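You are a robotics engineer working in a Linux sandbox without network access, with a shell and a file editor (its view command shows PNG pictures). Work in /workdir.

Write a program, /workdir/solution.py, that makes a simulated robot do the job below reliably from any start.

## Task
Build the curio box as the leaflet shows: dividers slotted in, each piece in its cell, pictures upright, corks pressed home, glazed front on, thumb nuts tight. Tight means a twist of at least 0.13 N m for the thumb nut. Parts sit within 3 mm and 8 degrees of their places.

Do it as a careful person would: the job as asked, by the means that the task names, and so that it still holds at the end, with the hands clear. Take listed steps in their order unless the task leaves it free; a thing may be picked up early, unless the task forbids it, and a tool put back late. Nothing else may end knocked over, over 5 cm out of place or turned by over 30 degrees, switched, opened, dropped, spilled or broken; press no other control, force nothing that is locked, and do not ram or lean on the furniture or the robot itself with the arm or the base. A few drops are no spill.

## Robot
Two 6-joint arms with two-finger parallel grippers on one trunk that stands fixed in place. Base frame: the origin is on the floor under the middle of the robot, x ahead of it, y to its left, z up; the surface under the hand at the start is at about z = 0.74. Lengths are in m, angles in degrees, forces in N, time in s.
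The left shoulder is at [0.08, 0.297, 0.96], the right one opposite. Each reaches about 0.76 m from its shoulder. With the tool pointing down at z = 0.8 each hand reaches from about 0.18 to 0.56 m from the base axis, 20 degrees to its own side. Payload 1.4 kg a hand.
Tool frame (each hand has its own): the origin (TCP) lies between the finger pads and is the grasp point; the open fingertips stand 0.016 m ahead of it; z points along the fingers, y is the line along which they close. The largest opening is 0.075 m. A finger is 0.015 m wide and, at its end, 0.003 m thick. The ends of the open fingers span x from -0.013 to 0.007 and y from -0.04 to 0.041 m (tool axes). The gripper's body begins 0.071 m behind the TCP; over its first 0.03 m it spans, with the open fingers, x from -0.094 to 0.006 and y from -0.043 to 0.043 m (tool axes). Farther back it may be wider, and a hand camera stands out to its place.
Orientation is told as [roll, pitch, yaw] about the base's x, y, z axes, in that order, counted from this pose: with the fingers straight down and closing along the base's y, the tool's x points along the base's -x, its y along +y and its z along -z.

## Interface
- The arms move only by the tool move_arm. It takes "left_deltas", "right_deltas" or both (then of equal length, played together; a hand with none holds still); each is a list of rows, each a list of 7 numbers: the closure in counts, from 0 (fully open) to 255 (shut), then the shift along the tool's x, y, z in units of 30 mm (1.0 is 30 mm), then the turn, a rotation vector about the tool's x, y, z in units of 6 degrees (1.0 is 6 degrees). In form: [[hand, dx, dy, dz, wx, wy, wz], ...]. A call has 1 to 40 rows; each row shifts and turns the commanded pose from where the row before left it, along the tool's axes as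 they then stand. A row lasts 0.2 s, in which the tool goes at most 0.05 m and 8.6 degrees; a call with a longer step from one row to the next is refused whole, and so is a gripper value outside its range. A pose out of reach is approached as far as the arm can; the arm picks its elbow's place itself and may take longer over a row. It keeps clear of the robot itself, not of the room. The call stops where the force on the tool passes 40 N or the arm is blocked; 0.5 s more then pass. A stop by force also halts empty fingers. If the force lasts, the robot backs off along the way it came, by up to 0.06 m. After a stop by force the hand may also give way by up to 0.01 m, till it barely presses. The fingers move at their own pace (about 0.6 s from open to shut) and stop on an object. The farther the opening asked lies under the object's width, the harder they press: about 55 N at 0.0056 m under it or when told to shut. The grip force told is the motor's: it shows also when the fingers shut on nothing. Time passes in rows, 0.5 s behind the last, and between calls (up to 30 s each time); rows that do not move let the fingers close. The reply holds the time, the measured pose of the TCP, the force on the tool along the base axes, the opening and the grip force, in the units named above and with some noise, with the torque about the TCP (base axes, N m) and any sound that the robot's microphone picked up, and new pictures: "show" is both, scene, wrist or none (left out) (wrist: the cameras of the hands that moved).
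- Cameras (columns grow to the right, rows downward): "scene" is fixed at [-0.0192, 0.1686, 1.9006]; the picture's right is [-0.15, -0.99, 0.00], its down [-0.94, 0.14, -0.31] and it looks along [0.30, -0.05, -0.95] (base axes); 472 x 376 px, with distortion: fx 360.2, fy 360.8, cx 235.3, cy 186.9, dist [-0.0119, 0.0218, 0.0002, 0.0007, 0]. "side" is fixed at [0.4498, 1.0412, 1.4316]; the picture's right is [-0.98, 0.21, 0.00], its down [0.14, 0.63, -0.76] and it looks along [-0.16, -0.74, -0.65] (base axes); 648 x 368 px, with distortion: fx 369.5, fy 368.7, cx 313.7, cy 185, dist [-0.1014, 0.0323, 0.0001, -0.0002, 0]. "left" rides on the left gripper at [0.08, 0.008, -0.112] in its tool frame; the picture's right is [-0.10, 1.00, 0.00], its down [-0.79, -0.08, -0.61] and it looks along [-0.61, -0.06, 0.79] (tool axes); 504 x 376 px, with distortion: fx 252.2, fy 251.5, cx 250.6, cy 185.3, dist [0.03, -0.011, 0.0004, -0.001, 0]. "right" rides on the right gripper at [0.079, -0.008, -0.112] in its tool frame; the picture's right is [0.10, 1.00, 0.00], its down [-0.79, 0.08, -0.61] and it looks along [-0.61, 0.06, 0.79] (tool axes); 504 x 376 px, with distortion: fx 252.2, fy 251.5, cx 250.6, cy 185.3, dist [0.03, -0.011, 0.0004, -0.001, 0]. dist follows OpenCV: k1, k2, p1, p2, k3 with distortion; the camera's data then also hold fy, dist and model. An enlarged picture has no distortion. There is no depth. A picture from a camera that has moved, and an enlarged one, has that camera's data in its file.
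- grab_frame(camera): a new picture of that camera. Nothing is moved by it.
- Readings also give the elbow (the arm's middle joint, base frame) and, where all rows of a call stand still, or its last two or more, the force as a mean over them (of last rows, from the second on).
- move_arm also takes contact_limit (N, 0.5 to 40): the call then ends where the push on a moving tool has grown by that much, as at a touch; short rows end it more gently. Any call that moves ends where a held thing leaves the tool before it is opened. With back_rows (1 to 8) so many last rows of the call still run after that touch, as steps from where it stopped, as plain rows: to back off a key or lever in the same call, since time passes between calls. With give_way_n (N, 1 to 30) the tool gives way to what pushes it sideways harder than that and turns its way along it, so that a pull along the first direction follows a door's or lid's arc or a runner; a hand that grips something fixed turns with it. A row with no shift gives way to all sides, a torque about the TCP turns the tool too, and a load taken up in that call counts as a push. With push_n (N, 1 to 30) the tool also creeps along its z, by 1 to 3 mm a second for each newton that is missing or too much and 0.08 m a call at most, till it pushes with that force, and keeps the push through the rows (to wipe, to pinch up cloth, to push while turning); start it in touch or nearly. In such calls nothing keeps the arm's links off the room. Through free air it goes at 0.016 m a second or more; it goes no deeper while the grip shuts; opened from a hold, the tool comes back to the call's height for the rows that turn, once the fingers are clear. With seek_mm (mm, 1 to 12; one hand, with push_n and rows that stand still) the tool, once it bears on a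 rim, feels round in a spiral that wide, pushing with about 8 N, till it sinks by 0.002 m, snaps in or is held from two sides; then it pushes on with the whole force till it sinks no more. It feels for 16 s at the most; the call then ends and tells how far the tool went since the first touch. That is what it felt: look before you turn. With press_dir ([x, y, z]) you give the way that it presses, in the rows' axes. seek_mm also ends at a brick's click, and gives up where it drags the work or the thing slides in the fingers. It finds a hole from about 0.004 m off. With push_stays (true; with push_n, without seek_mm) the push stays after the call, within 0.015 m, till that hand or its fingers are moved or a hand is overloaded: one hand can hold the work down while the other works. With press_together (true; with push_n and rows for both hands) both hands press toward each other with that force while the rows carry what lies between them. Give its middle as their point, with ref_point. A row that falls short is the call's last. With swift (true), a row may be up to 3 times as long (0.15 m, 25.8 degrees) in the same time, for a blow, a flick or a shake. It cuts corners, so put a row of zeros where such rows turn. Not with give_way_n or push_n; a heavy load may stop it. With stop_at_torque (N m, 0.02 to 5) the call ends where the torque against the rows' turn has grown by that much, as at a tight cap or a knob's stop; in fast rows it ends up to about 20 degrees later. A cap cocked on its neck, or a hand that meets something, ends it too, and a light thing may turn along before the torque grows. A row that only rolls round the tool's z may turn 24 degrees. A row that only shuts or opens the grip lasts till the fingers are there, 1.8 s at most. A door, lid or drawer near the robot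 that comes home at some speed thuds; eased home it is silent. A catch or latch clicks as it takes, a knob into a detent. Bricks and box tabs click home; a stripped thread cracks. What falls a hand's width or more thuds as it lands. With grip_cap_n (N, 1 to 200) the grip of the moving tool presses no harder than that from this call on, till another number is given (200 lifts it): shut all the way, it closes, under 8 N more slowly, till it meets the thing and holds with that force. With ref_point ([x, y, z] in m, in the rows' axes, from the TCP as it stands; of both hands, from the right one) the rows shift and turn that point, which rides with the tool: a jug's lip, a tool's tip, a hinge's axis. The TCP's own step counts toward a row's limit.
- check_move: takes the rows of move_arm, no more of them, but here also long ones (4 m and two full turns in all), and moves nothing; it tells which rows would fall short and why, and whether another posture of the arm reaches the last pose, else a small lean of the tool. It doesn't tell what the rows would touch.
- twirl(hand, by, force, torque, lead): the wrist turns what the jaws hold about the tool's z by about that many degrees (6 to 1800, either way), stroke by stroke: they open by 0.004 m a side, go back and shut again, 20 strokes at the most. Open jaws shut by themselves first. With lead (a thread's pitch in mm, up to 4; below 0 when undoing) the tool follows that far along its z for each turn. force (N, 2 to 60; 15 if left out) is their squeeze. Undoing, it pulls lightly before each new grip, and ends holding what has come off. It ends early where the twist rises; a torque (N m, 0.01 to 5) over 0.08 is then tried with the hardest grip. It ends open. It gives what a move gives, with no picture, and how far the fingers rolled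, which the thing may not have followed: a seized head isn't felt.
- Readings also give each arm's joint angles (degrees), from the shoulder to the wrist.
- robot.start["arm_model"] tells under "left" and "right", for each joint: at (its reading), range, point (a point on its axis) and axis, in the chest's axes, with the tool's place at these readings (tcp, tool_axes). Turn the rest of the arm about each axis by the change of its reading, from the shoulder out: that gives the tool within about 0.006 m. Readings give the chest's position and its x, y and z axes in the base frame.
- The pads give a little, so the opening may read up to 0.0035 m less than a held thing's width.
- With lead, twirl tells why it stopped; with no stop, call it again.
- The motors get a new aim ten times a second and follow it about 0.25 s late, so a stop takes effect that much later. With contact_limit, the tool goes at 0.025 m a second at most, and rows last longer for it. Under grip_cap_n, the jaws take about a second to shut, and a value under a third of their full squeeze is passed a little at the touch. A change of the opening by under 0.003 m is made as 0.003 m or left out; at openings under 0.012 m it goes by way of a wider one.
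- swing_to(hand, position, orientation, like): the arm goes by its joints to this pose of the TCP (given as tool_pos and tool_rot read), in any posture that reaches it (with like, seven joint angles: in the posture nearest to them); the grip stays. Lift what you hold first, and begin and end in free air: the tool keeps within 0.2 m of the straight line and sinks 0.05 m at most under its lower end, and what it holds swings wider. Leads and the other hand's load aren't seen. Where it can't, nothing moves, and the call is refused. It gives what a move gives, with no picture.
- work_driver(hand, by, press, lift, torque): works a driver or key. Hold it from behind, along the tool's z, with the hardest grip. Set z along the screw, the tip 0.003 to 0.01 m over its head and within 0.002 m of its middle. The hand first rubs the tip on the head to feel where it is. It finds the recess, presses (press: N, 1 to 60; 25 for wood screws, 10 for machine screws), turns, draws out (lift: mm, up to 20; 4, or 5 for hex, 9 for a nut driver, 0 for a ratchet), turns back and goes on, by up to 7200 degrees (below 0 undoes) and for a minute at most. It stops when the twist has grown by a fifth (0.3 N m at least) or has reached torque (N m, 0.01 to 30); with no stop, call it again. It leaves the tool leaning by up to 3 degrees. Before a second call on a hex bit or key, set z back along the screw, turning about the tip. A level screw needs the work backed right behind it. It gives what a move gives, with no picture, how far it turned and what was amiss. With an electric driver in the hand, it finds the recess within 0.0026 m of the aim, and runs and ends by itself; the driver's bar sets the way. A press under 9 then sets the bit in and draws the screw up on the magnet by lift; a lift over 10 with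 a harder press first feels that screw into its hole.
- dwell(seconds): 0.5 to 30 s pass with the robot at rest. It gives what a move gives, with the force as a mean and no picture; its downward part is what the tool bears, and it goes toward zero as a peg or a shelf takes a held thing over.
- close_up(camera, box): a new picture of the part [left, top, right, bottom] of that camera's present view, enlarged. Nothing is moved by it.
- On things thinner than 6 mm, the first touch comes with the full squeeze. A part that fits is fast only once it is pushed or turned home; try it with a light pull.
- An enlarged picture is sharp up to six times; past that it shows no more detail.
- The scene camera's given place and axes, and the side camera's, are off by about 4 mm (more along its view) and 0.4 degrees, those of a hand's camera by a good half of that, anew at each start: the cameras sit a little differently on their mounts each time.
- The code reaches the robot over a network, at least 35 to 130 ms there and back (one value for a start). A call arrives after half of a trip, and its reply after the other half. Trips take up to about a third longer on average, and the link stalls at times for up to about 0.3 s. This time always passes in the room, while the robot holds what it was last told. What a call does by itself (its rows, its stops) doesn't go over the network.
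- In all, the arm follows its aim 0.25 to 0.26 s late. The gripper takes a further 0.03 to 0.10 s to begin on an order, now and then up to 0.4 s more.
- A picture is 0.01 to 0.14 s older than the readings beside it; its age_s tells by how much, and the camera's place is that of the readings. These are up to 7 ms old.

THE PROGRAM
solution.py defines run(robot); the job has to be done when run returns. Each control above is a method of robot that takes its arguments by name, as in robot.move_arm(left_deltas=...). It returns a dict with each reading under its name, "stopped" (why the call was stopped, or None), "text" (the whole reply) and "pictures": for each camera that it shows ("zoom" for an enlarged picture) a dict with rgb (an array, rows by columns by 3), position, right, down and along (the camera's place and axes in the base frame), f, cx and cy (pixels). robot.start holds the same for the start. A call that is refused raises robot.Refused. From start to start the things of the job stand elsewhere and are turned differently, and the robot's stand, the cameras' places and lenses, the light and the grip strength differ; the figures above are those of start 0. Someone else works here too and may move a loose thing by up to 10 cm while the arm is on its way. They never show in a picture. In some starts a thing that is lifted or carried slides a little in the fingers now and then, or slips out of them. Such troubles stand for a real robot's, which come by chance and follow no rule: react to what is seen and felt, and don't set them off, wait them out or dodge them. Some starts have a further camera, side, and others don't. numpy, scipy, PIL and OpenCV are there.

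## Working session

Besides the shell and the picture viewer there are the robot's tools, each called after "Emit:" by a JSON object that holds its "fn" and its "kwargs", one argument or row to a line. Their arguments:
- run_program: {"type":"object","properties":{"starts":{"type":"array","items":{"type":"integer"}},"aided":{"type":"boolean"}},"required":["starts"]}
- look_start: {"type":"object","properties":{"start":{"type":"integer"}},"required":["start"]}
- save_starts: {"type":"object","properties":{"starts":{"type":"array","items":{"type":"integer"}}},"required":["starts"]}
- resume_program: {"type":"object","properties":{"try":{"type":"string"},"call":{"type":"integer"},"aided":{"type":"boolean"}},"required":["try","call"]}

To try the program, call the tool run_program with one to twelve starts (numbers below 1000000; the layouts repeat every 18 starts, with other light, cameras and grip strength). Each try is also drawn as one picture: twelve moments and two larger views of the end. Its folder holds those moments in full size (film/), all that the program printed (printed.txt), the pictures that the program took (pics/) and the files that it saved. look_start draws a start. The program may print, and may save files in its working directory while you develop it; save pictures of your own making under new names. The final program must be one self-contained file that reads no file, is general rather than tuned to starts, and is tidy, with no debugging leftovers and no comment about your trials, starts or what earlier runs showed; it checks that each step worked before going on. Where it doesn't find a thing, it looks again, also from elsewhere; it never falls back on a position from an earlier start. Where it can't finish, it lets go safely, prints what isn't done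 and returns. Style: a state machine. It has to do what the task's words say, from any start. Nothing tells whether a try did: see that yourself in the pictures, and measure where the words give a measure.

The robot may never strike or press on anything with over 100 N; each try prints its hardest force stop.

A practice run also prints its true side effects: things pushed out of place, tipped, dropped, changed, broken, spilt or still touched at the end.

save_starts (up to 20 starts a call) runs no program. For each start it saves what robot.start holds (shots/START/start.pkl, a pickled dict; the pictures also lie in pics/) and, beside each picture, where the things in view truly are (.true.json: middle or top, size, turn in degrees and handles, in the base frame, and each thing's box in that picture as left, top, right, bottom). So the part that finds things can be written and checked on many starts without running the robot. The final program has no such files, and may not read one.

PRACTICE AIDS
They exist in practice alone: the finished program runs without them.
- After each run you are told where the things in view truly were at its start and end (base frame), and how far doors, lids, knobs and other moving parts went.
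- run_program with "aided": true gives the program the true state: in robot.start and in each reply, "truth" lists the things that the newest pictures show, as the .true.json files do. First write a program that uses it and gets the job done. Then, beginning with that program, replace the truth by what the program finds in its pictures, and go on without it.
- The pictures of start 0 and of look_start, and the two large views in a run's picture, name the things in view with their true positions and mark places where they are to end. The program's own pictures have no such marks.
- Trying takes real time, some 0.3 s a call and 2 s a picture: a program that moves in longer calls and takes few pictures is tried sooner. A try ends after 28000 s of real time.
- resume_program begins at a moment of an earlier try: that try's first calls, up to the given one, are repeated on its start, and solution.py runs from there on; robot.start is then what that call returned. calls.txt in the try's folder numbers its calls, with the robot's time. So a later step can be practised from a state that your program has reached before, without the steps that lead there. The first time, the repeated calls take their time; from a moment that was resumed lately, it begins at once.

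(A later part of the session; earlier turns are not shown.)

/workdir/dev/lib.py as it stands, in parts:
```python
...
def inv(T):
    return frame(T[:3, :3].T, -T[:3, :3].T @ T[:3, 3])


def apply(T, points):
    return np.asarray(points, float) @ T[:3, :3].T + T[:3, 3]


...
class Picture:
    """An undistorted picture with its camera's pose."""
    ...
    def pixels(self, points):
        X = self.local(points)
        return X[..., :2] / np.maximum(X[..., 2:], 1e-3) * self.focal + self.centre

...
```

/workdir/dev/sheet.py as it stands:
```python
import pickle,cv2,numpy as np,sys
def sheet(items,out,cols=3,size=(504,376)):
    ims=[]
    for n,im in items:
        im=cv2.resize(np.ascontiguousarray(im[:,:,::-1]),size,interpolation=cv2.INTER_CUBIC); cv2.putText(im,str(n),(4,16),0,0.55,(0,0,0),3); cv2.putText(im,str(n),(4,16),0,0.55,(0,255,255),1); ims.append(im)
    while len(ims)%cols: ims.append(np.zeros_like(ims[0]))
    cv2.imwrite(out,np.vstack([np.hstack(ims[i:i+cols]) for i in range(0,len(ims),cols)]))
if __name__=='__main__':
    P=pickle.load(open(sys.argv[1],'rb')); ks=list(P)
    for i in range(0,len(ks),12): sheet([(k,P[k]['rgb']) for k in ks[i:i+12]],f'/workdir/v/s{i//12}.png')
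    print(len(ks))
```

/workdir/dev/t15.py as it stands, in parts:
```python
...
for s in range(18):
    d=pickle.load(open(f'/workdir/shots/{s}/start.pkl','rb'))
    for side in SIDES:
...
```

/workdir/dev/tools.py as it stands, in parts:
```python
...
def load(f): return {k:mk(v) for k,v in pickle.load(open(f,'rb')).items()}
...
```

```bash
cd /workdir; cut -c1-220 runs/039_start12/log.txt | sed -n '58,110p'; awk '($1>=84 && $1<=95)' runs/039_start12/moves.txt;  grep -n "rack" runs/039_start12/log.txt | cut -c1-200 | tail -12
```

```text
calibrated [-0.6 -3.9 0.0 | 0.0 0.0 -0.3] [-15.3 -0.8 1.5 47.4 -22.3 -58.6 0.7 0.2 6.8 2.4 1.4 -3.0 -0.8 -10.4 -1.1 1.3 1.7 2.0 2.7 0.4] [-8.2 12.2 -9.4 84.8 -9.4 -55.8 1.2 -0.3 4.7 4.5 -1.7 -4.7 0.1 -21.8 1.1 1.7 2.7 -0
== choose long divider call 47 t 94 cpu 19 mem 247
  route [649.5 -222.2] None
  shift (2.64 [0.0 0.0 0.0 | 0.0 0.0 -20.0] 0.00)
== approach short divider call 48 t 94 cpu 22 mem 247
  rack (0.86) 340 [3.2 4.0 -1.6 | -0.0 -0.0 0.4] home [3.2 4.0 -1.6 | -0.0 -0.0 0.4]
  hover 0.99 78 [-0.0 0.0 0.1 | -0.0 -0.0 0.0]
== shift short divider call 51 t 102 cpu 22 mem 247
  at grip [-0.6 -0.9 -2.6 | -0.1 0.2 -0.1] [7.9 0.0 -0.5]
  shut 2.40 51.90 [0.5 -0.7 -1.5 | 0.0 0.2 -0.1] [8.8 0.3 0.0]
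  rack truth (([660.0 -220.0 22.0] 0) ([624.0 -141.0 22.0] 0) ([629.0 -301.0 22.0] 0) ([592.0 -222.0 23.0] 1))
  shifted [0.6 -0.1 -0.2 | -0.0 -0.2 -1.8] [7.8 0.1 -0.2] 2.40 (([661.0 -228.0 22.0] 0) ([649.0 -142.0 22.0] 0) ([606.0 -296.0 22.0] 0) ([595.0 -209.0 25.0] 1))
  rack (0.86) 321 [-0.4 0.2 -1.1 | -0.0 -0.0 1.7] home [-0.5 1.0 -1.1 | -0.0 -0.0 -16.8]
  rack truth (([660.0 -228.0 22.0] 0) ([649.0 -143.0 22.0] 0) ([606.0 -296.0 22.0] 0) ([595.0 -209.0 22.0] 0))
== choose short divider call 71 t 122 cpu 22 mem 247
  route [649.2 -231.5] (8.62 insert right 48.00 40.42 -4.00 [472.3 130.0])
== approach long divider call 72 t 122 cpu 23 mem 247
  rack (0.77) 377 [1.9 6.0 0.0 | -0.0 -0.0 -0.0] home [3.1 6.2 -1.0 | -0.0 -0.0 -16.8]
  hover 0.77 142 [0.0 -0.2 0.0 | 0.0 -0.0 -0.2]
== grip long divider call 75 t 127 cpu 23 mem 247
  at grip [2.9 3.2 3.8 | -0.5 0.1 0.4] [10.7 -2.1 -1.1]
  shut 2.00 51.90 [0.7 2.4 -0.2 | -0.5 0.2 0.3] [-3.5 0.7 -1.1]
    TEXT 88 stopped in row 8 (right hand): the force on the tool passed its limit at 40 N (the readings are from after the stop); the commanded pose is now the measured one
TROUBLE long divider the right arm stopped: stopped in row 8 (right hand): the force on the tool passed its limit at 40 N (the readings are from after the stop); the commanded pose is now the measured one
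== recover long divider call 88 t 141 cpu 23 mem 247
    TEXT 89 stopped in row 5 (right hand): the force on the tool passed its limit at 40 N (the readings are from after the stop); the commanded pose is now the measured one
TROUBLE long divider the right arm stopped: stopped in row 5 (right hand): the force on the tool passed its limit at 40 N (the readings are from after the stop); the commanded pose is now the measured one
== recover long divider call 89 t 142 cpu 23 mem 247
find_case 0.85 0.81 [-0.2 -0.2 0.0 | -0.0 -0.0 -0.0] [-0.0 0.1 0.0 | -0.0 -0.0 -0.0]
== insert long divider call 94 t 151 cpu 24 mem 247
  over [-0.4 2.7 1.4 | -0.2 0.1 -0.1] (0.83 489)
helper 76 0.93
  large 0.98 209 [-4.4 0.1 -1.4 | -0.0 -1.2 -0.1]
    kept k/0101_large
  look [1.9 -1.0 75.3 | -0.0 1.1 -0.3] (0.81 622) [-1.8 -1.9 -0.1]
  large 0.89 355 [0.2 0.0 -0.0 | 0.1 0.0 -0.0]
  look [2.1 3.5 46.5 | 0.3 1.7 -0.1] (0.84 480) [1.2 1.2 1.4]
  large 0.91 349 [0.1 0.0 -0.1 | -0.0 -0.0 -0.0]
  look [-2.2 0.1 41.7 | -0.1 1.6 -0.1] (0.84 471) [0.6 -0.8 0.5]
  large 0.89 349 [-0.1 0.0 0.1 | 0.0 0.0 -0.0]
  look [-1.2 -0.2 44.6 | 0.1 1.6 -0.1] (0.85 475) [-4.2 -4.3 0.8]
  large 0.89 349 [-0.0 -0.1 -0.0 | 0.0 0.0 0.1]
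  look [-1.9 -0.1 42.8 | -0.1 1.7 0.1] (0.84 472) [-1.9 -0.9 -0.1]
  large 0.91 349 [-0.0 0.0 0.0 | -0.0 0.0 -0.0]
  look [-1.2 0.6 43.1 | 0.1 1.7 0.0] (0.83 474) [-2.4 -1.7 -0.6]
  large 0.90 349 [0.1 -0.0 -0.1 | 0.0 -0.0 -0.0]
  look [-1.0 1.5 41.8 | 0.1 1.5 -0.2] (0.83 470) [4.4 3.4 -1.5]
  large 0.91 349 [-0.0 -0.0 0.1 | 0.0 0.0 0.0]
  look [0.8 1.2 41.5 | -0.2 1.5 -0.2] (0.83 471) [-4.7 -3.4 0.8]
  large 0.87 349 [0.0 0.0 0.0 | 0.0 0.0 -0.0]
  look [-1.3 0.8 45.4 | 0.3 1.6 0.1] (0.83 475) [0.3 -0.7 0.5]
  large 0.91 346 [0.0 -0.0 -0.0 | -0.0 0.0 -0.0]
  look [-0.6 -0.7 35.9 | 0.2 1.5 0.2] (0.83 446) [0.8 0.1 -0.2]
84 r 1 c194  p [654.6 -270.7 54.3] lag [0.7 0.3 -3.4] q [-5.8 74.8 0.0 34.3 50.9 44.4 -72.2] F [-10.3 2.6 1.1] w 18.4 0.0
85 r 1 c194  p [653.4 -269.3 48.4] lag [0.0 -0.5 -1.4] q [-5.7 75.3 0.0 34.5 50.6 44.4 -72.2] F [-0.8 -0.6 0.1] w 18.4 0.0
86 r 1 c194  p [649.9 -268.3 44.4] lag [2.6 -2.1 3.4] q [-5.7 75.1 0.0 35.6 50.4 44.4 -72.2] F [10.7 -2.1 -1.1] w 18.4 0.0
87 r 1 c255 200 p [649.9 -269.9 48.7] lag [2.6 -0.5 -0.9] q [-5.8 75.0 0.0 34.9 51.5 44.4 -72.6] F [-3.5 0.7 -1.1] w 2.0 51.9
88 r 8 c255  p [641.5 -267.6 79.5] lag [11.0 -2.2 27.0] q [-5.8 74.5 0.0 28.5 60.8 44.0 -72.7] F [8.7 -1.4 -0.9] w 2.0 52.1
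89 r 5 c255  p [605.4 -267.8 78.0] lag [16.9 2.3 35.7] q [-6.0 74.0 0.0 28.5 70.8 44.3 -72.8] F [6.0 -1.2 -0.4] w 2.0 52.5
90 r 4 c255  p [608.3 -269.2 112.0] lag [-22.5 3.6 4.0] q [-6.2 69.8 0.0 29.3 71.7 44.3 -72.8] F [-36.9 8.6 -7.8] w 2.0 52.6
91 r 26 c255  p [120.0 -586.1 201.6] lag [-9.9 2.0 58.1] q [-82.0 5.0 0.0 107.5 57.3 83.1 -1.1] F [0.6 -1.9 0.3] w 2.0 52.2
95 r 27 c255  p [468.7 100.6 127.5] lag [4.0 3.1 6.7] q [37.0 46.2 0.0 76.1 17.5 55.3 -35.1] F [-1.8 -1.9 -0.1] w 2.0 51.8
71:  rack truth (([660.0 -228.0 22.0] 0) ([649.0 -143.0 22.0] 0) ([606.0 -296.0 22.0] 0) ([595.0 -209.0 22.0] 0))
75:  rack (0.77) 377 [1.9 6.0 0.0 | -0.0 -0.0 -0.0] home [3.1 6.2 -1.0 | -0.0 -0.0 -16.8]
129:  rack (0.18 0.51) 194 [3.7 -15.3 -0.7 | 0.0 -0.0 -2.0] home [2.2 -9.5 -1.7 | -0.0 -0.0 -18.8]
130:    kept k/0167_rack
135:  rack (0.56) 195 [-0.9 -1.4 0.2 | 0.0 0.0 0.5] home [0.8 -10.6 -1.5 | -0.0 -0.0 -18.3]
136:    kept k/0174_rack
213:  rack (0.41 0.43) 203 [-3.1 -1.0 -0.0 | 0.0 0.0 1.1] home [-2.4 -10.6 -1.5 | -0.0 -0.0 -17.2]
214:    kept k/0311_rack
219:  rack (0.72) 124 [-0.9 4.0 0.9 | -0.0 0.0 -0.5] home [-2.1 -6.5 -0.6 | -0.0 -0.0 -17.7]
307:  rack (0.58) 125 [6.8 3.8 0.3 | 0.0 0.0 0.2] home [1.7 -6.4 0.3 | 0.0 -0.0 -17.4]
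308:    kept k/0486_rack
313:  rack (0.89) 70 [-0.8 1.4 -0.9 | 0.0 -0.0 -0.3] home [1.4 -4.8 -0.6 | 0.0 -0.0 -17.8]
```

```bash
cd /workdir; cut -c1-220 runs/039_start12/log.txt | grep -v "^  large\|^  look" | sed -n '/call 484/,$p' | head -70; grep -E "^==" runs/039_start12/log.txt | tail -22 | cut -c1-60 | tr '\n' ';'
```

```text
== grip short divider call 428 t 452 cpu 70 mem 254;== insert short divider call 437 t 462 cpu 70 mem 254;== check short divider call 480 t 493 cpu 74 mem 254;== choose short divider call 481 t 493 cpu 74 mem 254;== approach short divider call 482 t 493 cpu 75 mem 254;== grip short divider call 486 t 504 cpu 75 mem 254;== insert short divider call 492 t 511 cpu 75 mem 254;== check short divider call 563 t 566 cpu 82 mem 254;== choose short divider call 564 t 566 cpu 82 mem 254;== approach bee block call 565 t 566 cpu 83 mem 254;== drag bee block call 571 t 578 cpu 84 mem 254;== choose bee block call 591 t 593 cpu 84 mem 254;== approach bee block call 592 t 593 cpu 84 mem 254;== grip bee block call 597 t 598 cpu 84 mem 254;== put_down bee block call 607 t 606 cpu 85 mem 254;== choose bee block call 617 t 619 cpu 85 mem 254;== approach bee block call 618 t 619 cpu 85 mem 254;== grip bee block call 624 t 631 cpu 85 mem 254;== insert bee block call 637 t 642 cpu 85 mem 254;== check bee block call 654 t 660 cpu 86 mem 254;== choose bee block call 656 t 660 cpu 87 mem 254;== finish bee block call 656 t 660 cpu 87 mem 254;
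```

View /workdir/runs/039_start12/film.png

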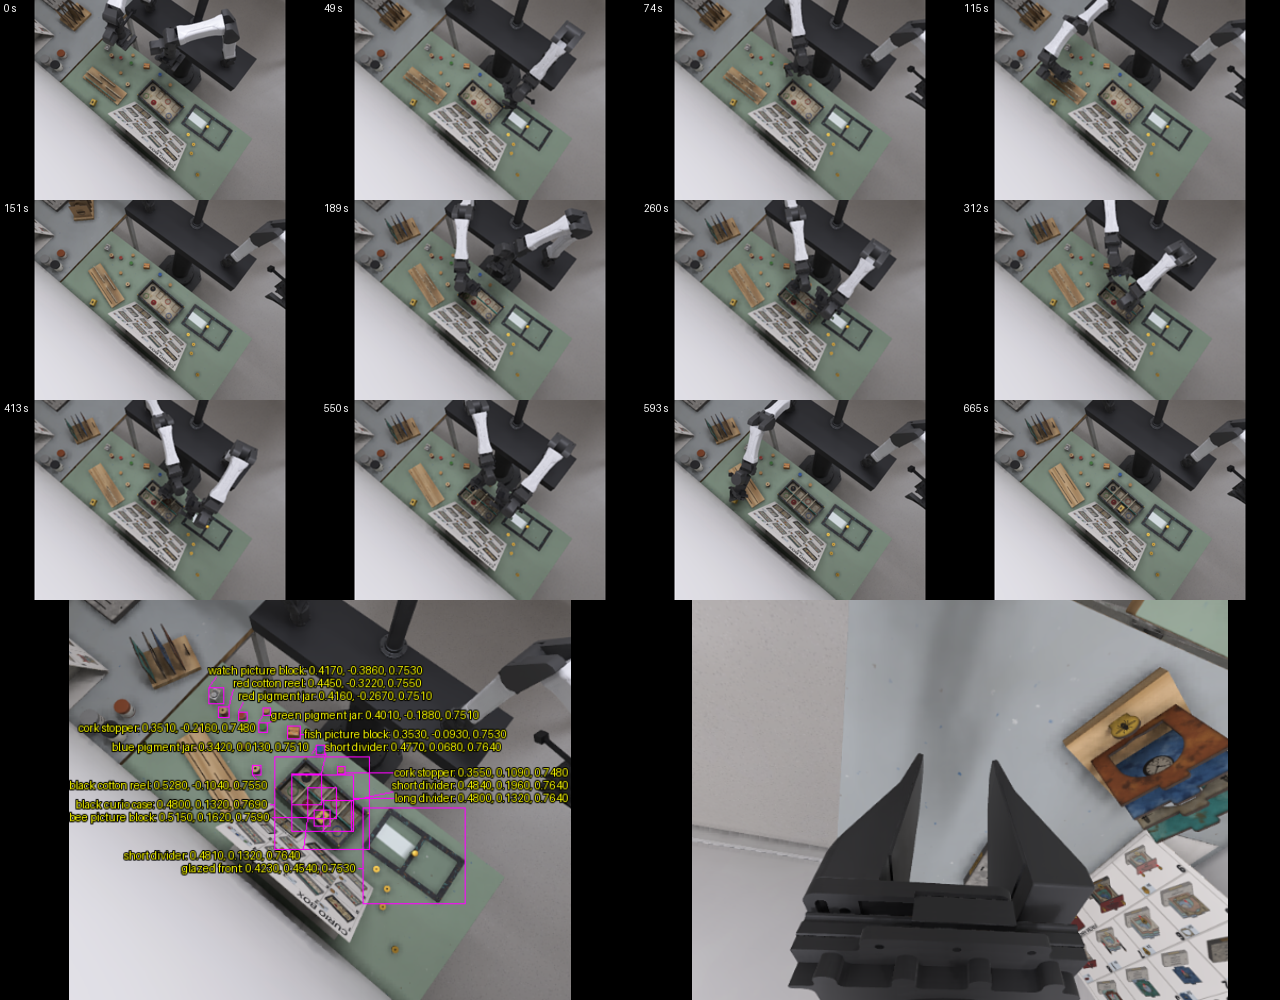

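```bash
cd /workdir; ls runs/039_start12/film; cd dev; python3 - <<'E'
import cv2,glob,sys
from sheet import sheet
fs=sorted(glob.glob('../runs/039_start12/film/*'))
items=[(f[-14:],cv2.imread(f)[...,::-1]) for f in (fs[0],fs[3],fs[4],fs[5])]
items+=[(c,cv2.imread(f'../shots/12/pics/000_{c}.png')[...,::-1]) for c in ('scene','side')]
sheet(items,'/workdir/v/a.png',cols=3)
E
awk '($1>=88 && $1<=95)' ../runs/039_start12/moves.txt
```

```text
00_0s.png
01_49s.png
02_74s.png
03_115s.png
04_151s.png
05_189s.png
06_260s.png
07_312s.png
08_413s.png
09_550s.png
10_593s.png
11_665s.png
88 r 8 c255  p [641.5 -267.6 79.5] lag [11.0 -2.2 27.0] q [-5.8 74.5 0.0 28.5 60.8 44.0 -72.7] F [8.7 -1.4 -0.9] w 2.0 52.1
89 r 5 c255  p [605.4 -267.8 78.0] lag [16.9 2.3 35.7] q [-6.0 74.0 0.0 28.5 70.8 44.3 -72.8] F [6.0 -1.2 -0.4] w 2.0 52.5
90 r 4 c255  p [608.3 -269.2 112.0] lag [-22.5 3.6 4.0] q [-6.2 69.8 0.0 29.3 71.7 44.3 -72.8] F [-36.9 8.6 -7.8] w 2.0 52.6
91 r 26 c255  p [120.0 -586.1 201.6] lag [-9.9 2.0 58.1] q [-82.0 5.0 0.0 107.5 57.3 83.1 -1.1] F [0.6 -1.9 0.3] w 2.0 52.2
95 r 27 c255  p [468.7 100.6 127.5] lag [4.0 3.1 6.7] q [37.0 46.2 0.0 76.1 17.5 55.3 -35.1] F [-1.8 -1.9 -0.1] w 2.0 51.8
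```

View /workdir/v/a.png

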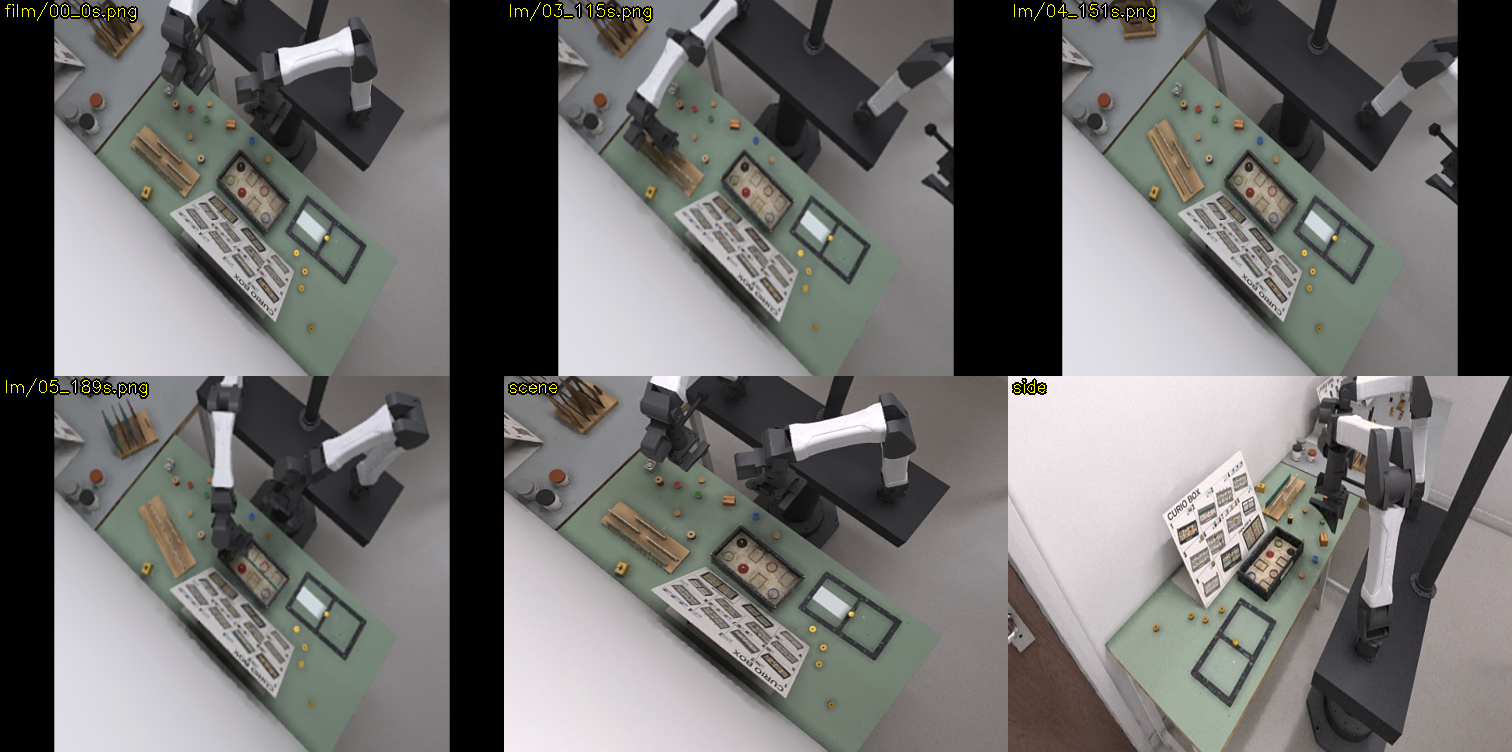

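```bash
cd /workdir/dev; python3 - <<'E'
import cv2,glob,sys
from sheet import sheet
items=[(str(s),cv2.imread(f'../shots/{s}/pics/000_scene.png')[...,::-1]) for s in range(18)]
sheet(items[:9],'/workdir/v/a.png',cols=3); sheet(items[9:],'/workdir/v/b.png',cols=3)
E
cat /workdir/src/p7*.py
```

```text
# ---------------------------------------------------------------------------------------------
# Finding things on the mat

BENCH = np.array([[0.12, -0.66], [0.88, 0.84]])


def tint(colour, mat=MAT):
    """How a colour differs from the mat's: two shares of hue and a lesser one of brightness."""
    r, g, b = np.moveaxis(np.log((colour + 25.0) / (np.asarray(mat) + 25.0)), -1, 0)
    return np.stack([r - g, b - g, 0.4 * (r + g + b) / 3], -1).astype(np.float32)


def mat_colour(colours):
    """Of the hues that many of these colours have, the greenest is the mat's."""
    colours = colours[colours.max(-1) > 60]
    if len(colours) < 100:
        return np.array(MAT, float)
    hues = np.clip(np.round(tint(colours)[:, :2] / 0.01), -60, 60).astype(int) + 60
    counts = cv2.GaussianBlur(np.histogram2d(*hues.T, bins=np.arange(122))[0], (0, 0), 1.5)
    modes = np.argwhere((counts == cv2.dilate(counts, np.ones((7, 7)))) & (counts > 0.2 * counts.max()))
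    return np.median(colours[norm(hues - modes[modes.sum(1).argmin()]) < 4], axis=0)


class Overview:
    """The tints that one camera sees over a part of the table, as a map in the plane of the small parts."""
    CELL, LEVEL = 1.5 * MM, TABLE_Z + 12 * MM

    def __init__(self, pictures, area, hiding=()):
        self.pictures, self.eye = pictures, pictures[0].pose[:3, 3]
        x, y = np.meshgrid(*(np.arange(low, high, self.CELL) for low, high in area.T), indexing="ij")
        self.points = np.dstack([x, y, 0 * x + self.LEVEL])
        whole = pictures[0].sample(pictures[0].pixels(self.points))
        self.seen, colour = pictures[0].inside(pictures[0].pixels(self.points)), whole.copy()
        for tile in pictures[1:]:
            pixels = tile.pixels(self.points)
            inside = tile.inside(pixels, 1) & self.seen
            if inside.sum() > 100:
                values = tile.sample(pixels)[inside]
                colour[inside] = values * np.median((whole[inside] + 1) / (values + 1), axis=0)
        self.hide(hiding)
        tints = tint(colour * MAT / mat_colour(colour[self.seen][::5]))
        plain = (self.seen & (norm(tints[..., :2]) < 0.06) & (abs(tints[..., 2]) < 0.2)).astype(np.float32)
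        sums = cv2.blur(np.dstack([tints * plain[..., None], plain]), (75, 75))
        self.tints = tints - sums[..., :3] / (sums[..., 3:] + 0.03)
        self.bare = self.seen & (norm(self.tints * [1, 1, 0.4]) < 0.07)

    def outline(self):
        """Points around the mat."""
        patches = np.argwhere(cv2.erode(self.bare.astype(np.uint8), np.ones((13, 13))))
        if len(patches) < 100:
            raise Trouble("the mat isn't seen")
        return self.points[tuple(cv2.convexHull(patches.astype(np.int32))[:, 0].T)]

    def keep_to(self, outline):
        """Leaves out what lies beyond an outline, and returns its inside."""
        inside = cv2.fillConvexPoly(np.zeros(self.seen.shape, np.uint8), self.cell(outline)[:, ::-1].astype(np.int32), 1)
        self.seen &= cv2.dilate(inside, np.ones((13, 13))) > 0
        return inside

    def hide(self, bodies, margin=2):
        """Leaves out what these bodies cover."""
        covered = np.zeros(self.seen.shape, np.uint8)
        for corners in (apply(pose, solid.corners()) for pose, solids in bodies for solid in solids):
            reach = (self.LEVEL - self.eye[2]) / np.minimum(corners[:, 2:] - self.eye[2], -5 * MM)
            cells = self.cell(self.eye + (corners - self.eye) * reach)
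            cv2.fillConvexPoly(covered, cv2.convexHull(cells[:, ::-1].astype(np.int32)), 1)
        self.seen = self.seen & (cv2.dilate(covered, np.ones((2 * margin + 1,) * 2)) == 0)

    def cell(self, points):
        return np.round((points[..., :2] - self.points[0, 0, :2]) / self.CELL).astype(int)

    def share(self, mask, point):
        """How much of a small patch around the point, as the camera sees it, the mask holds."""
        i, j = np.clip(self.cell(self.eye + (point - self.eye) * (self.LEVEL - self.eye[2]) / (point - self.eye)[2]),
                       4, np.subtract(mask.shape, 5))
        return mask[i - 4:i + 5, j - 4:j + 5].mean()

    def render(self, pose, solids, step):
        """The model's tints on a patch of the map, where it covers it, and the patch's first cell."""
        corners = apply(pose, np.vstack([solid.corners() for solid in solids]))
        cells = self.cell(self.eye + (corners - self.eye) * (self.LEVEL - self.eye[2]) / (corners[:, 2:] - self.eye[2]))
        first = cells.min(0) - 3 * step
        x, y = np.meshgrid(*(self.points[0, 0, k] + np.arange(first[k], cells[:, k].max() + 4 * step, step) * self.CELL
                             for k in range(2)), indexing="ij")
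        rays = np.c_[x.ravel(), y.ravel(), 0 * x.ravel() + self.LEVEL] - self.eye
        colour = cast([(pose, solids)], self.eye, rays)[0].reshape(*x.shape, 3)
        cover = cv2.dilate(np.isfinite(colour[..., 0]).astype(np.float32), np.ones((5, 5)))
        return cv2.GaussianBlur(np.nan_to_num(tint(colour)), (0, 0), 0.6), cover, first

    def match(self, pose, solids, reach, step=1):
        """Slides the model up to `reach`. Gives its best likeness to the map, up to 1, and its pose there."""
        (model, cover, first), slide = self.render(pose, solids, step), int(reach / self.CELL / step)
        rows, columns = (first[k] + np.arange(-slide, model.shape[k] + slide) * step for k in range(2))
        i, j = np.ix_(np.clip(rows, 0, self.seen.shape[0] - 1), np.clip(columns, 0, self.seen.shape[1] - 1))
        known = (self.seen[i, j] & (i == rows[:, None]) & (j == columns)).astype(np.float32)
        tints = self.tints[i, j] * known[..., None]
        if solids is LEAFLET:
            tints, model = (known * ~self.bare[i, j])[..., None], np.minimum(norm(model) / 0.1, 1)[..., None]
        common, own, other = (cv2.matchTemplate(a, b, cv2.TM_CCORR) for a, b in (
            (tints, model), (0.3 + 0.7 * known, (model**2).sum(-1)), ((tints**2).sum(-1), cover)))
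        likeness = 2 * common / (own + other + 1e-6)
        best = np.array(np.unravel_index(likeness.argmax(), likeness.shape))
        return float(likeness.max()), shifted(pose, np.r_[(best - slide) * step * self.CELL, 0])

    def best(self, poses, solids, reach, step=1):
        return max((self.match(pose, solids, reach, step) for pose in poses), key=lambda match: match[0])

    def find_large(self, solids, before=None, turns=18):
        """The likeness and the pose of a large thing. Of its two ways round, it keeps the one that it had `before`."""
        middle, yaw = self.points.mean((0, 1)), 0.0 if before is None else yaw_of(before)
        pose = self.best([on_table(*middle[:2], yaw + wrap(k * np.pi / turns, np.pi)) for k in range(turns)], solids, 0.75, 4)[1]
        flips = (0, np.pi) if before is None else (0,)
        pose = self.best([pose @ at(yaw=flip + a * DEG) for flip in flips for a in (-4, 0, 4)], solids, 0.05, 3)[1]
        return self.best([pose @ at(yaw=a * DEG) for a in (-2, -1, 0, 1, 2)], solids, 0.012, 2)

    def find_small(self, models):
        """For each spot on the mat that is as large as a part, the likeness and the pose of each model."""
        foreign = ~self.bare & self.seen
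        foreign = cv2.morphologyEx(foreign.astype(np.uint8), cv2.MORPH_CLOSE, np.ones((3, 3)))
        depth = cv2.GaussianBlur(cv2.distanceTransform(foreign, cv2.DIST_L2, 5), (0, 0), 2) * self.CELL
        spots = []
        for i, j in np.argwhere((depth > 3.5 * MM) & (depth == cv2.dilate(depth, np.ones((15, 15))))):
            here, spot = on_table(*self.points[i, j, :2]), {}
            for name, solids in models.items():
                spot[name] = self.match(here, solids, 12 * MM)
                if "block" in name and depth[i, j] > 7 * MM and spot[name][0] > 0.4:
                    pose = self.best([spot[name][1] @ at(yaw=a) for a in ROUND[:12]], solids, 5 * MM)[1]
                    spot[name] = self.best([pose @ at(yaw=a * DEG) for a in range(-6, 7, 3)], solids, 3 * MM)
            spots.append((*max(spot.values(), key=lambda match: match[0]), spot))
        spots.sort(key=lambda spot: -spot[0])
        return [spot for k, (likeness, pose, spot) in enumerate(spots)
                if likeness > 0.55 and all(gap_xy(pose, better[1]) > 19 * MM for better in spots[:k])]


def scan(robot, whole, area):
    """The scene camera's picture, followed by close-ups that cover the area at about a pixel a millimetre."""
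    x, y = np.meshgrid(*(np.arange(low, high, 0.02) for low, high in area.T))
    points = np.c_[x.ravel(), y.ravel(), 0 * x.ravel() + TABLE_Z]
    pixels = whole.pixels(points)
    pixels = pixels[whole.inside(pixels)]
    size = whole.size / np.clip(norm(points.mean(0) - whole.pose[:3, 3]) / whole.focal[0] / MM, 1, 6)
    pictures = [whole]
    if len(pixels):
        low, span = pixels.min(0), np.ptp(pixels, axis=0)
        counts = np.maximum(np.ceil(span / (0.92 * size)), 1)
        for index in np.unique(np.minimum((pixels - low) // ((span + 1) / counts), counts - 1), axis=0):
            corner = np.clip(low + (index + 0.5) * span / counts - size / 2, 0, whole.size - size)
            pictures.append(enlarged(robot, "scene", whole, corner, corner + size))
    return pictures


def read_block(picture, pose, name):
    """Which way the drawing on a block's top lies: how well it matches at best, and the block's pose for that."""
    drawing = np.array([[float(digit) for digit in row] for row in DRAWINGS[name.split()[0]].split()], np.float32)
    drawing = cv2.resize(drawing, None, fx=2, fy=2, interpolation=cv2.INTER_CUBIC)
    x, y = np.meshgrid(np.arange(-14.5, 15) * 1.25, np.arange(18.5, -19, -1) * 1.25)
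    options = []
    for turn in np.add.outer([0, 90, 180, 270], [-6, 0, 6]).ravel() * DEG:
        turned = pose @ at(yaw=turn)
        blue = picture.sample(picture.pixels(apply(turned, np.dstack([x, y, 0 * x + 26]) * MM)))[..., 2]
        likeness = cv2.matchTemplate(cv2.GaussianBlur(blue, (0, 0), 0.7), drawing, cv2.TM_CCOEFF_NORMED)
        row, column = np.unravel_index(likeness.argmax(), likeness.shape)
        options.append((float(likeness.max()), turned @ at((column - 5) * 1.25 * MM, (5 - row) * 1.25 * MM)))
    return max(options, key=lambda option: option[0])
```

View /workdir/v/a.png

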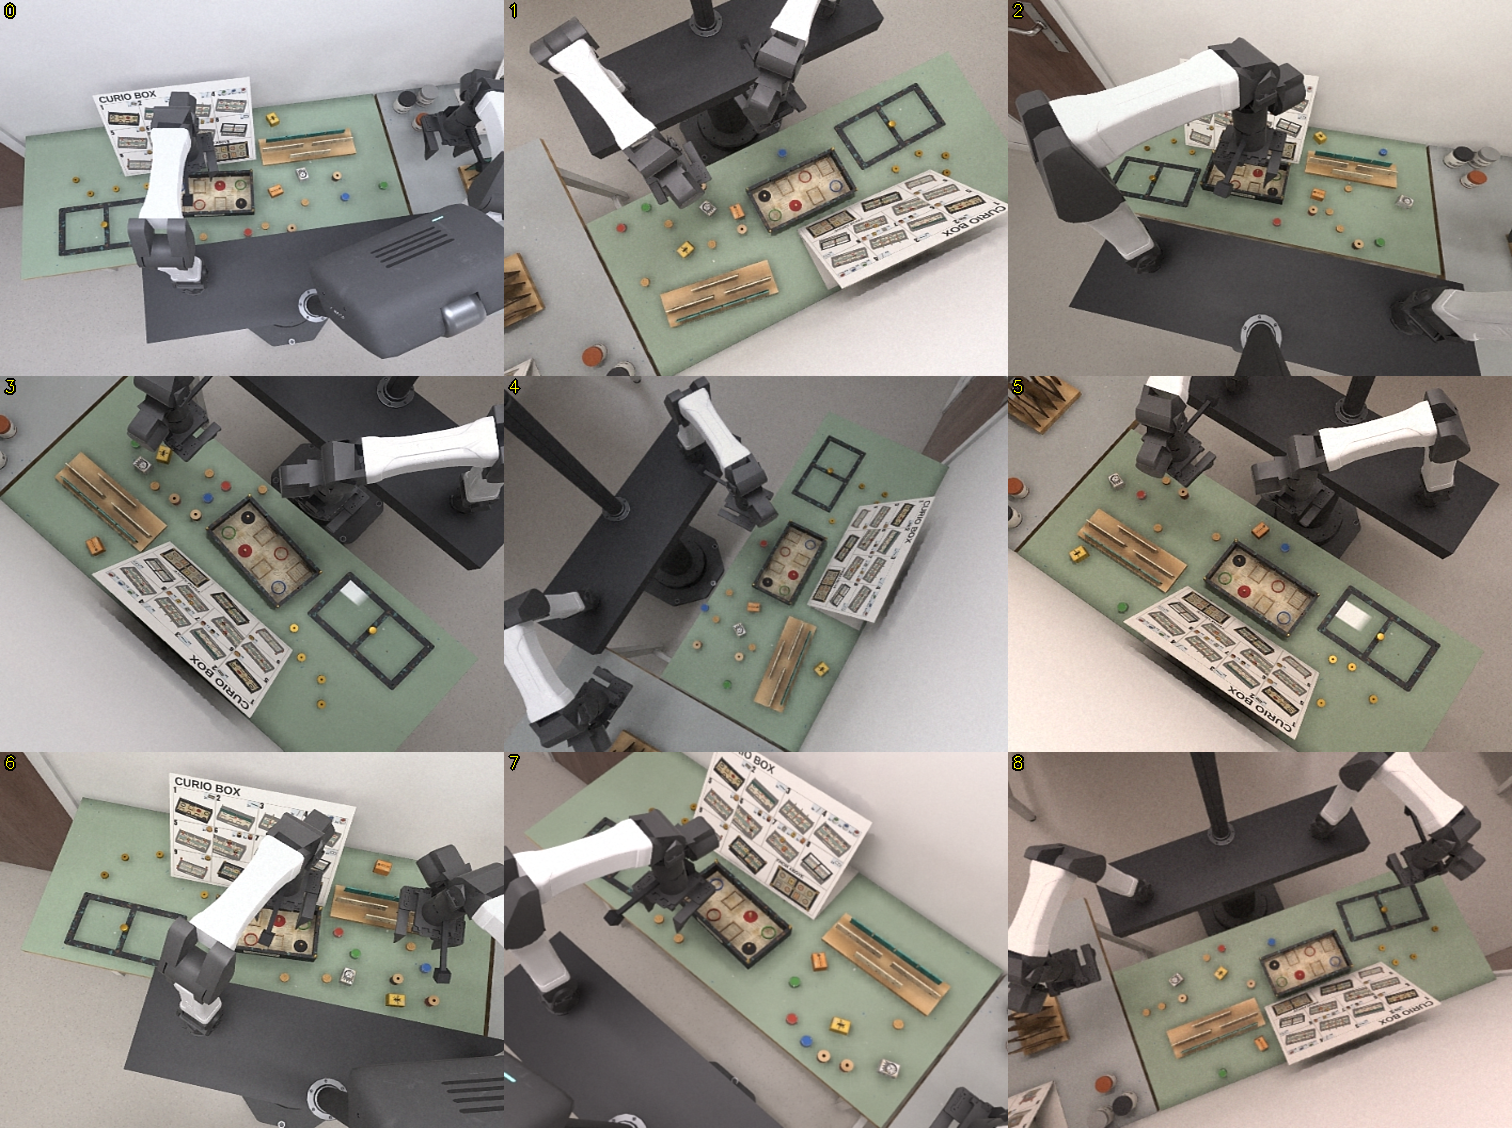

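View /workdir/v/b.png

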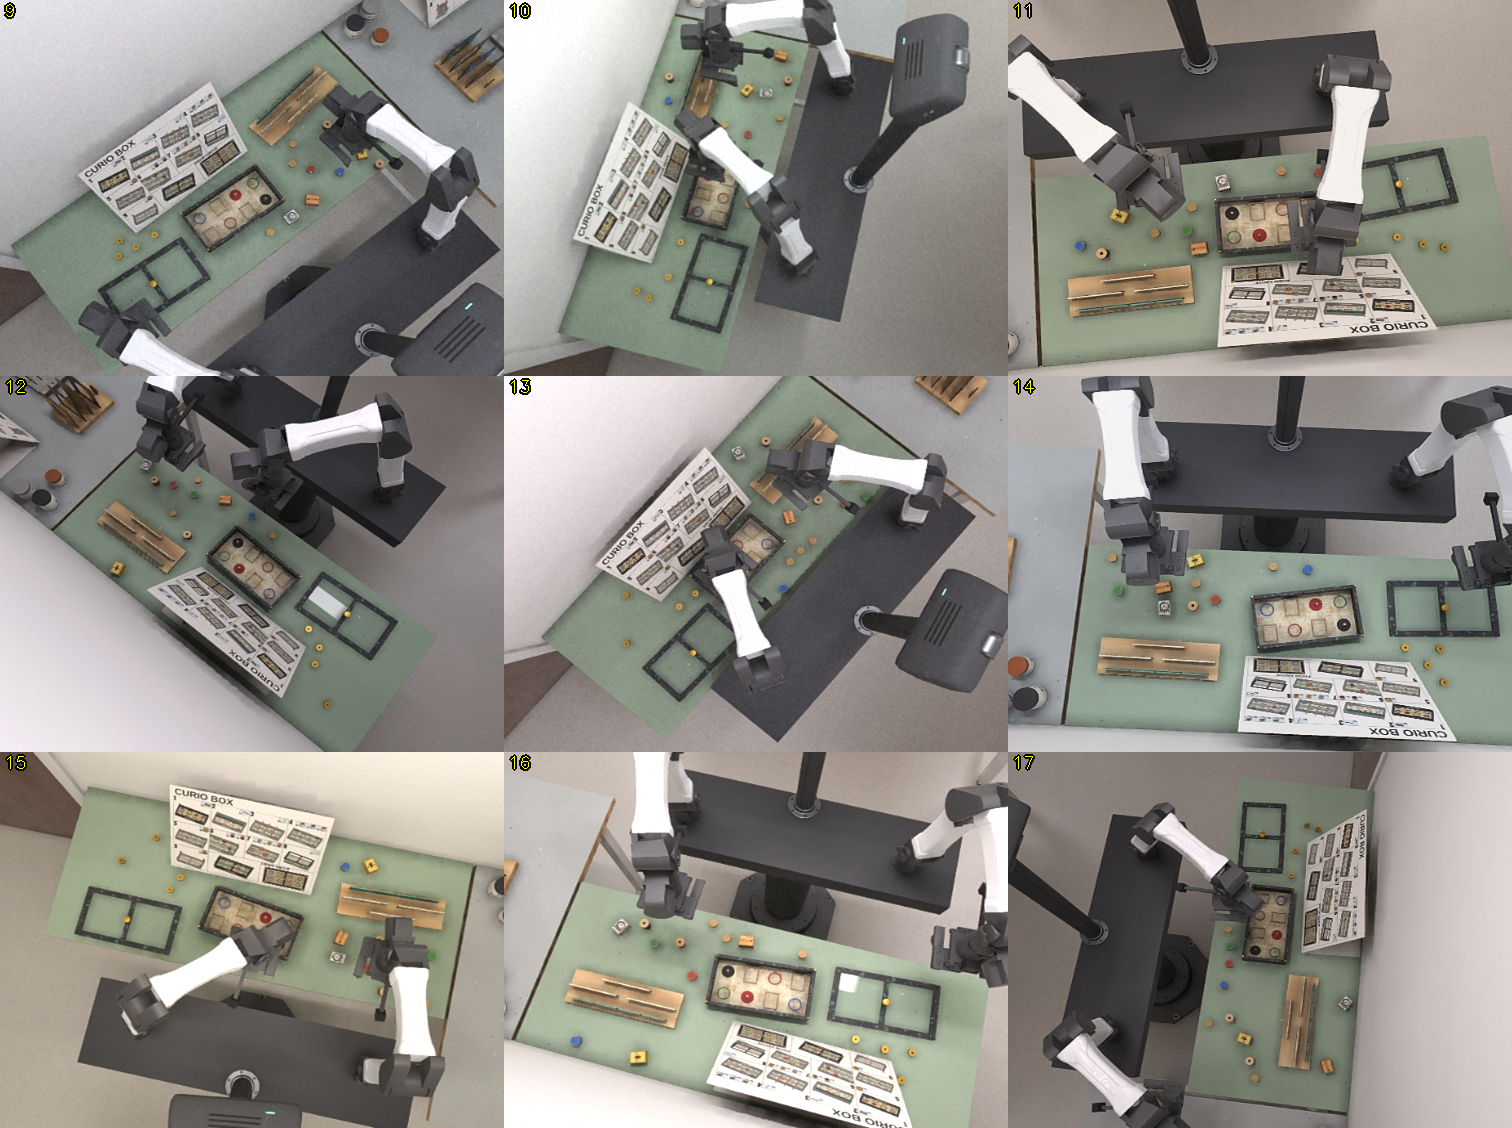

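```bash
cd /workdir/dev; cat > t65.py <<'E'
from tools import *
items=[]
for s,cam in ((9,'scene'),(12,'scene'),(9,'side'),(0,'right'),(4,'right'),(8,'right')):
    st=pickle.load(open(f'/workdir/shots/{s}/start.pkl','rb'))
    if cam not in st['pictures']: continue
    p=Picture(st['pictures'][cam]); im=cv2.resize(p.rgb,None,fx=2,fy=2,interpolation=cv2.INTER_CUBIC)
    for x in np.arange(.1,.61,.1):
        for y in np.arange(-.9,-.45,.1):
            for z,c in ((.74,(255,0,0)),(.94,(0,0,255))):
                P=np.array([[x,y,z]])
                if apply(inv(p.pose),P)[0,2]<.05: continue
                u=(p.pixels(P)[0]*2).astype(int); cv2.circle(im,tuple(map(int,u)),3,c,-1)
                if z<.8: cv2.putText(im,f'{x:.1f},{y:.1f}',tuple(map(int,u)),0,.35,c)
    items.append((f'{s}{cam}',im))
cv2.imwrite('/workdir/v/a.png',np.vstack([np.hstack([cv2.resize(i[1],(800,600)) for i in items[k:k+2]]) for k in (0,len(items)-2)])[...,::-1])
print([i[0] for i in items])
E
python3 t65.py
```

```text
['9scene', '12scene', '9side', '0right', '4right', '8right']
```

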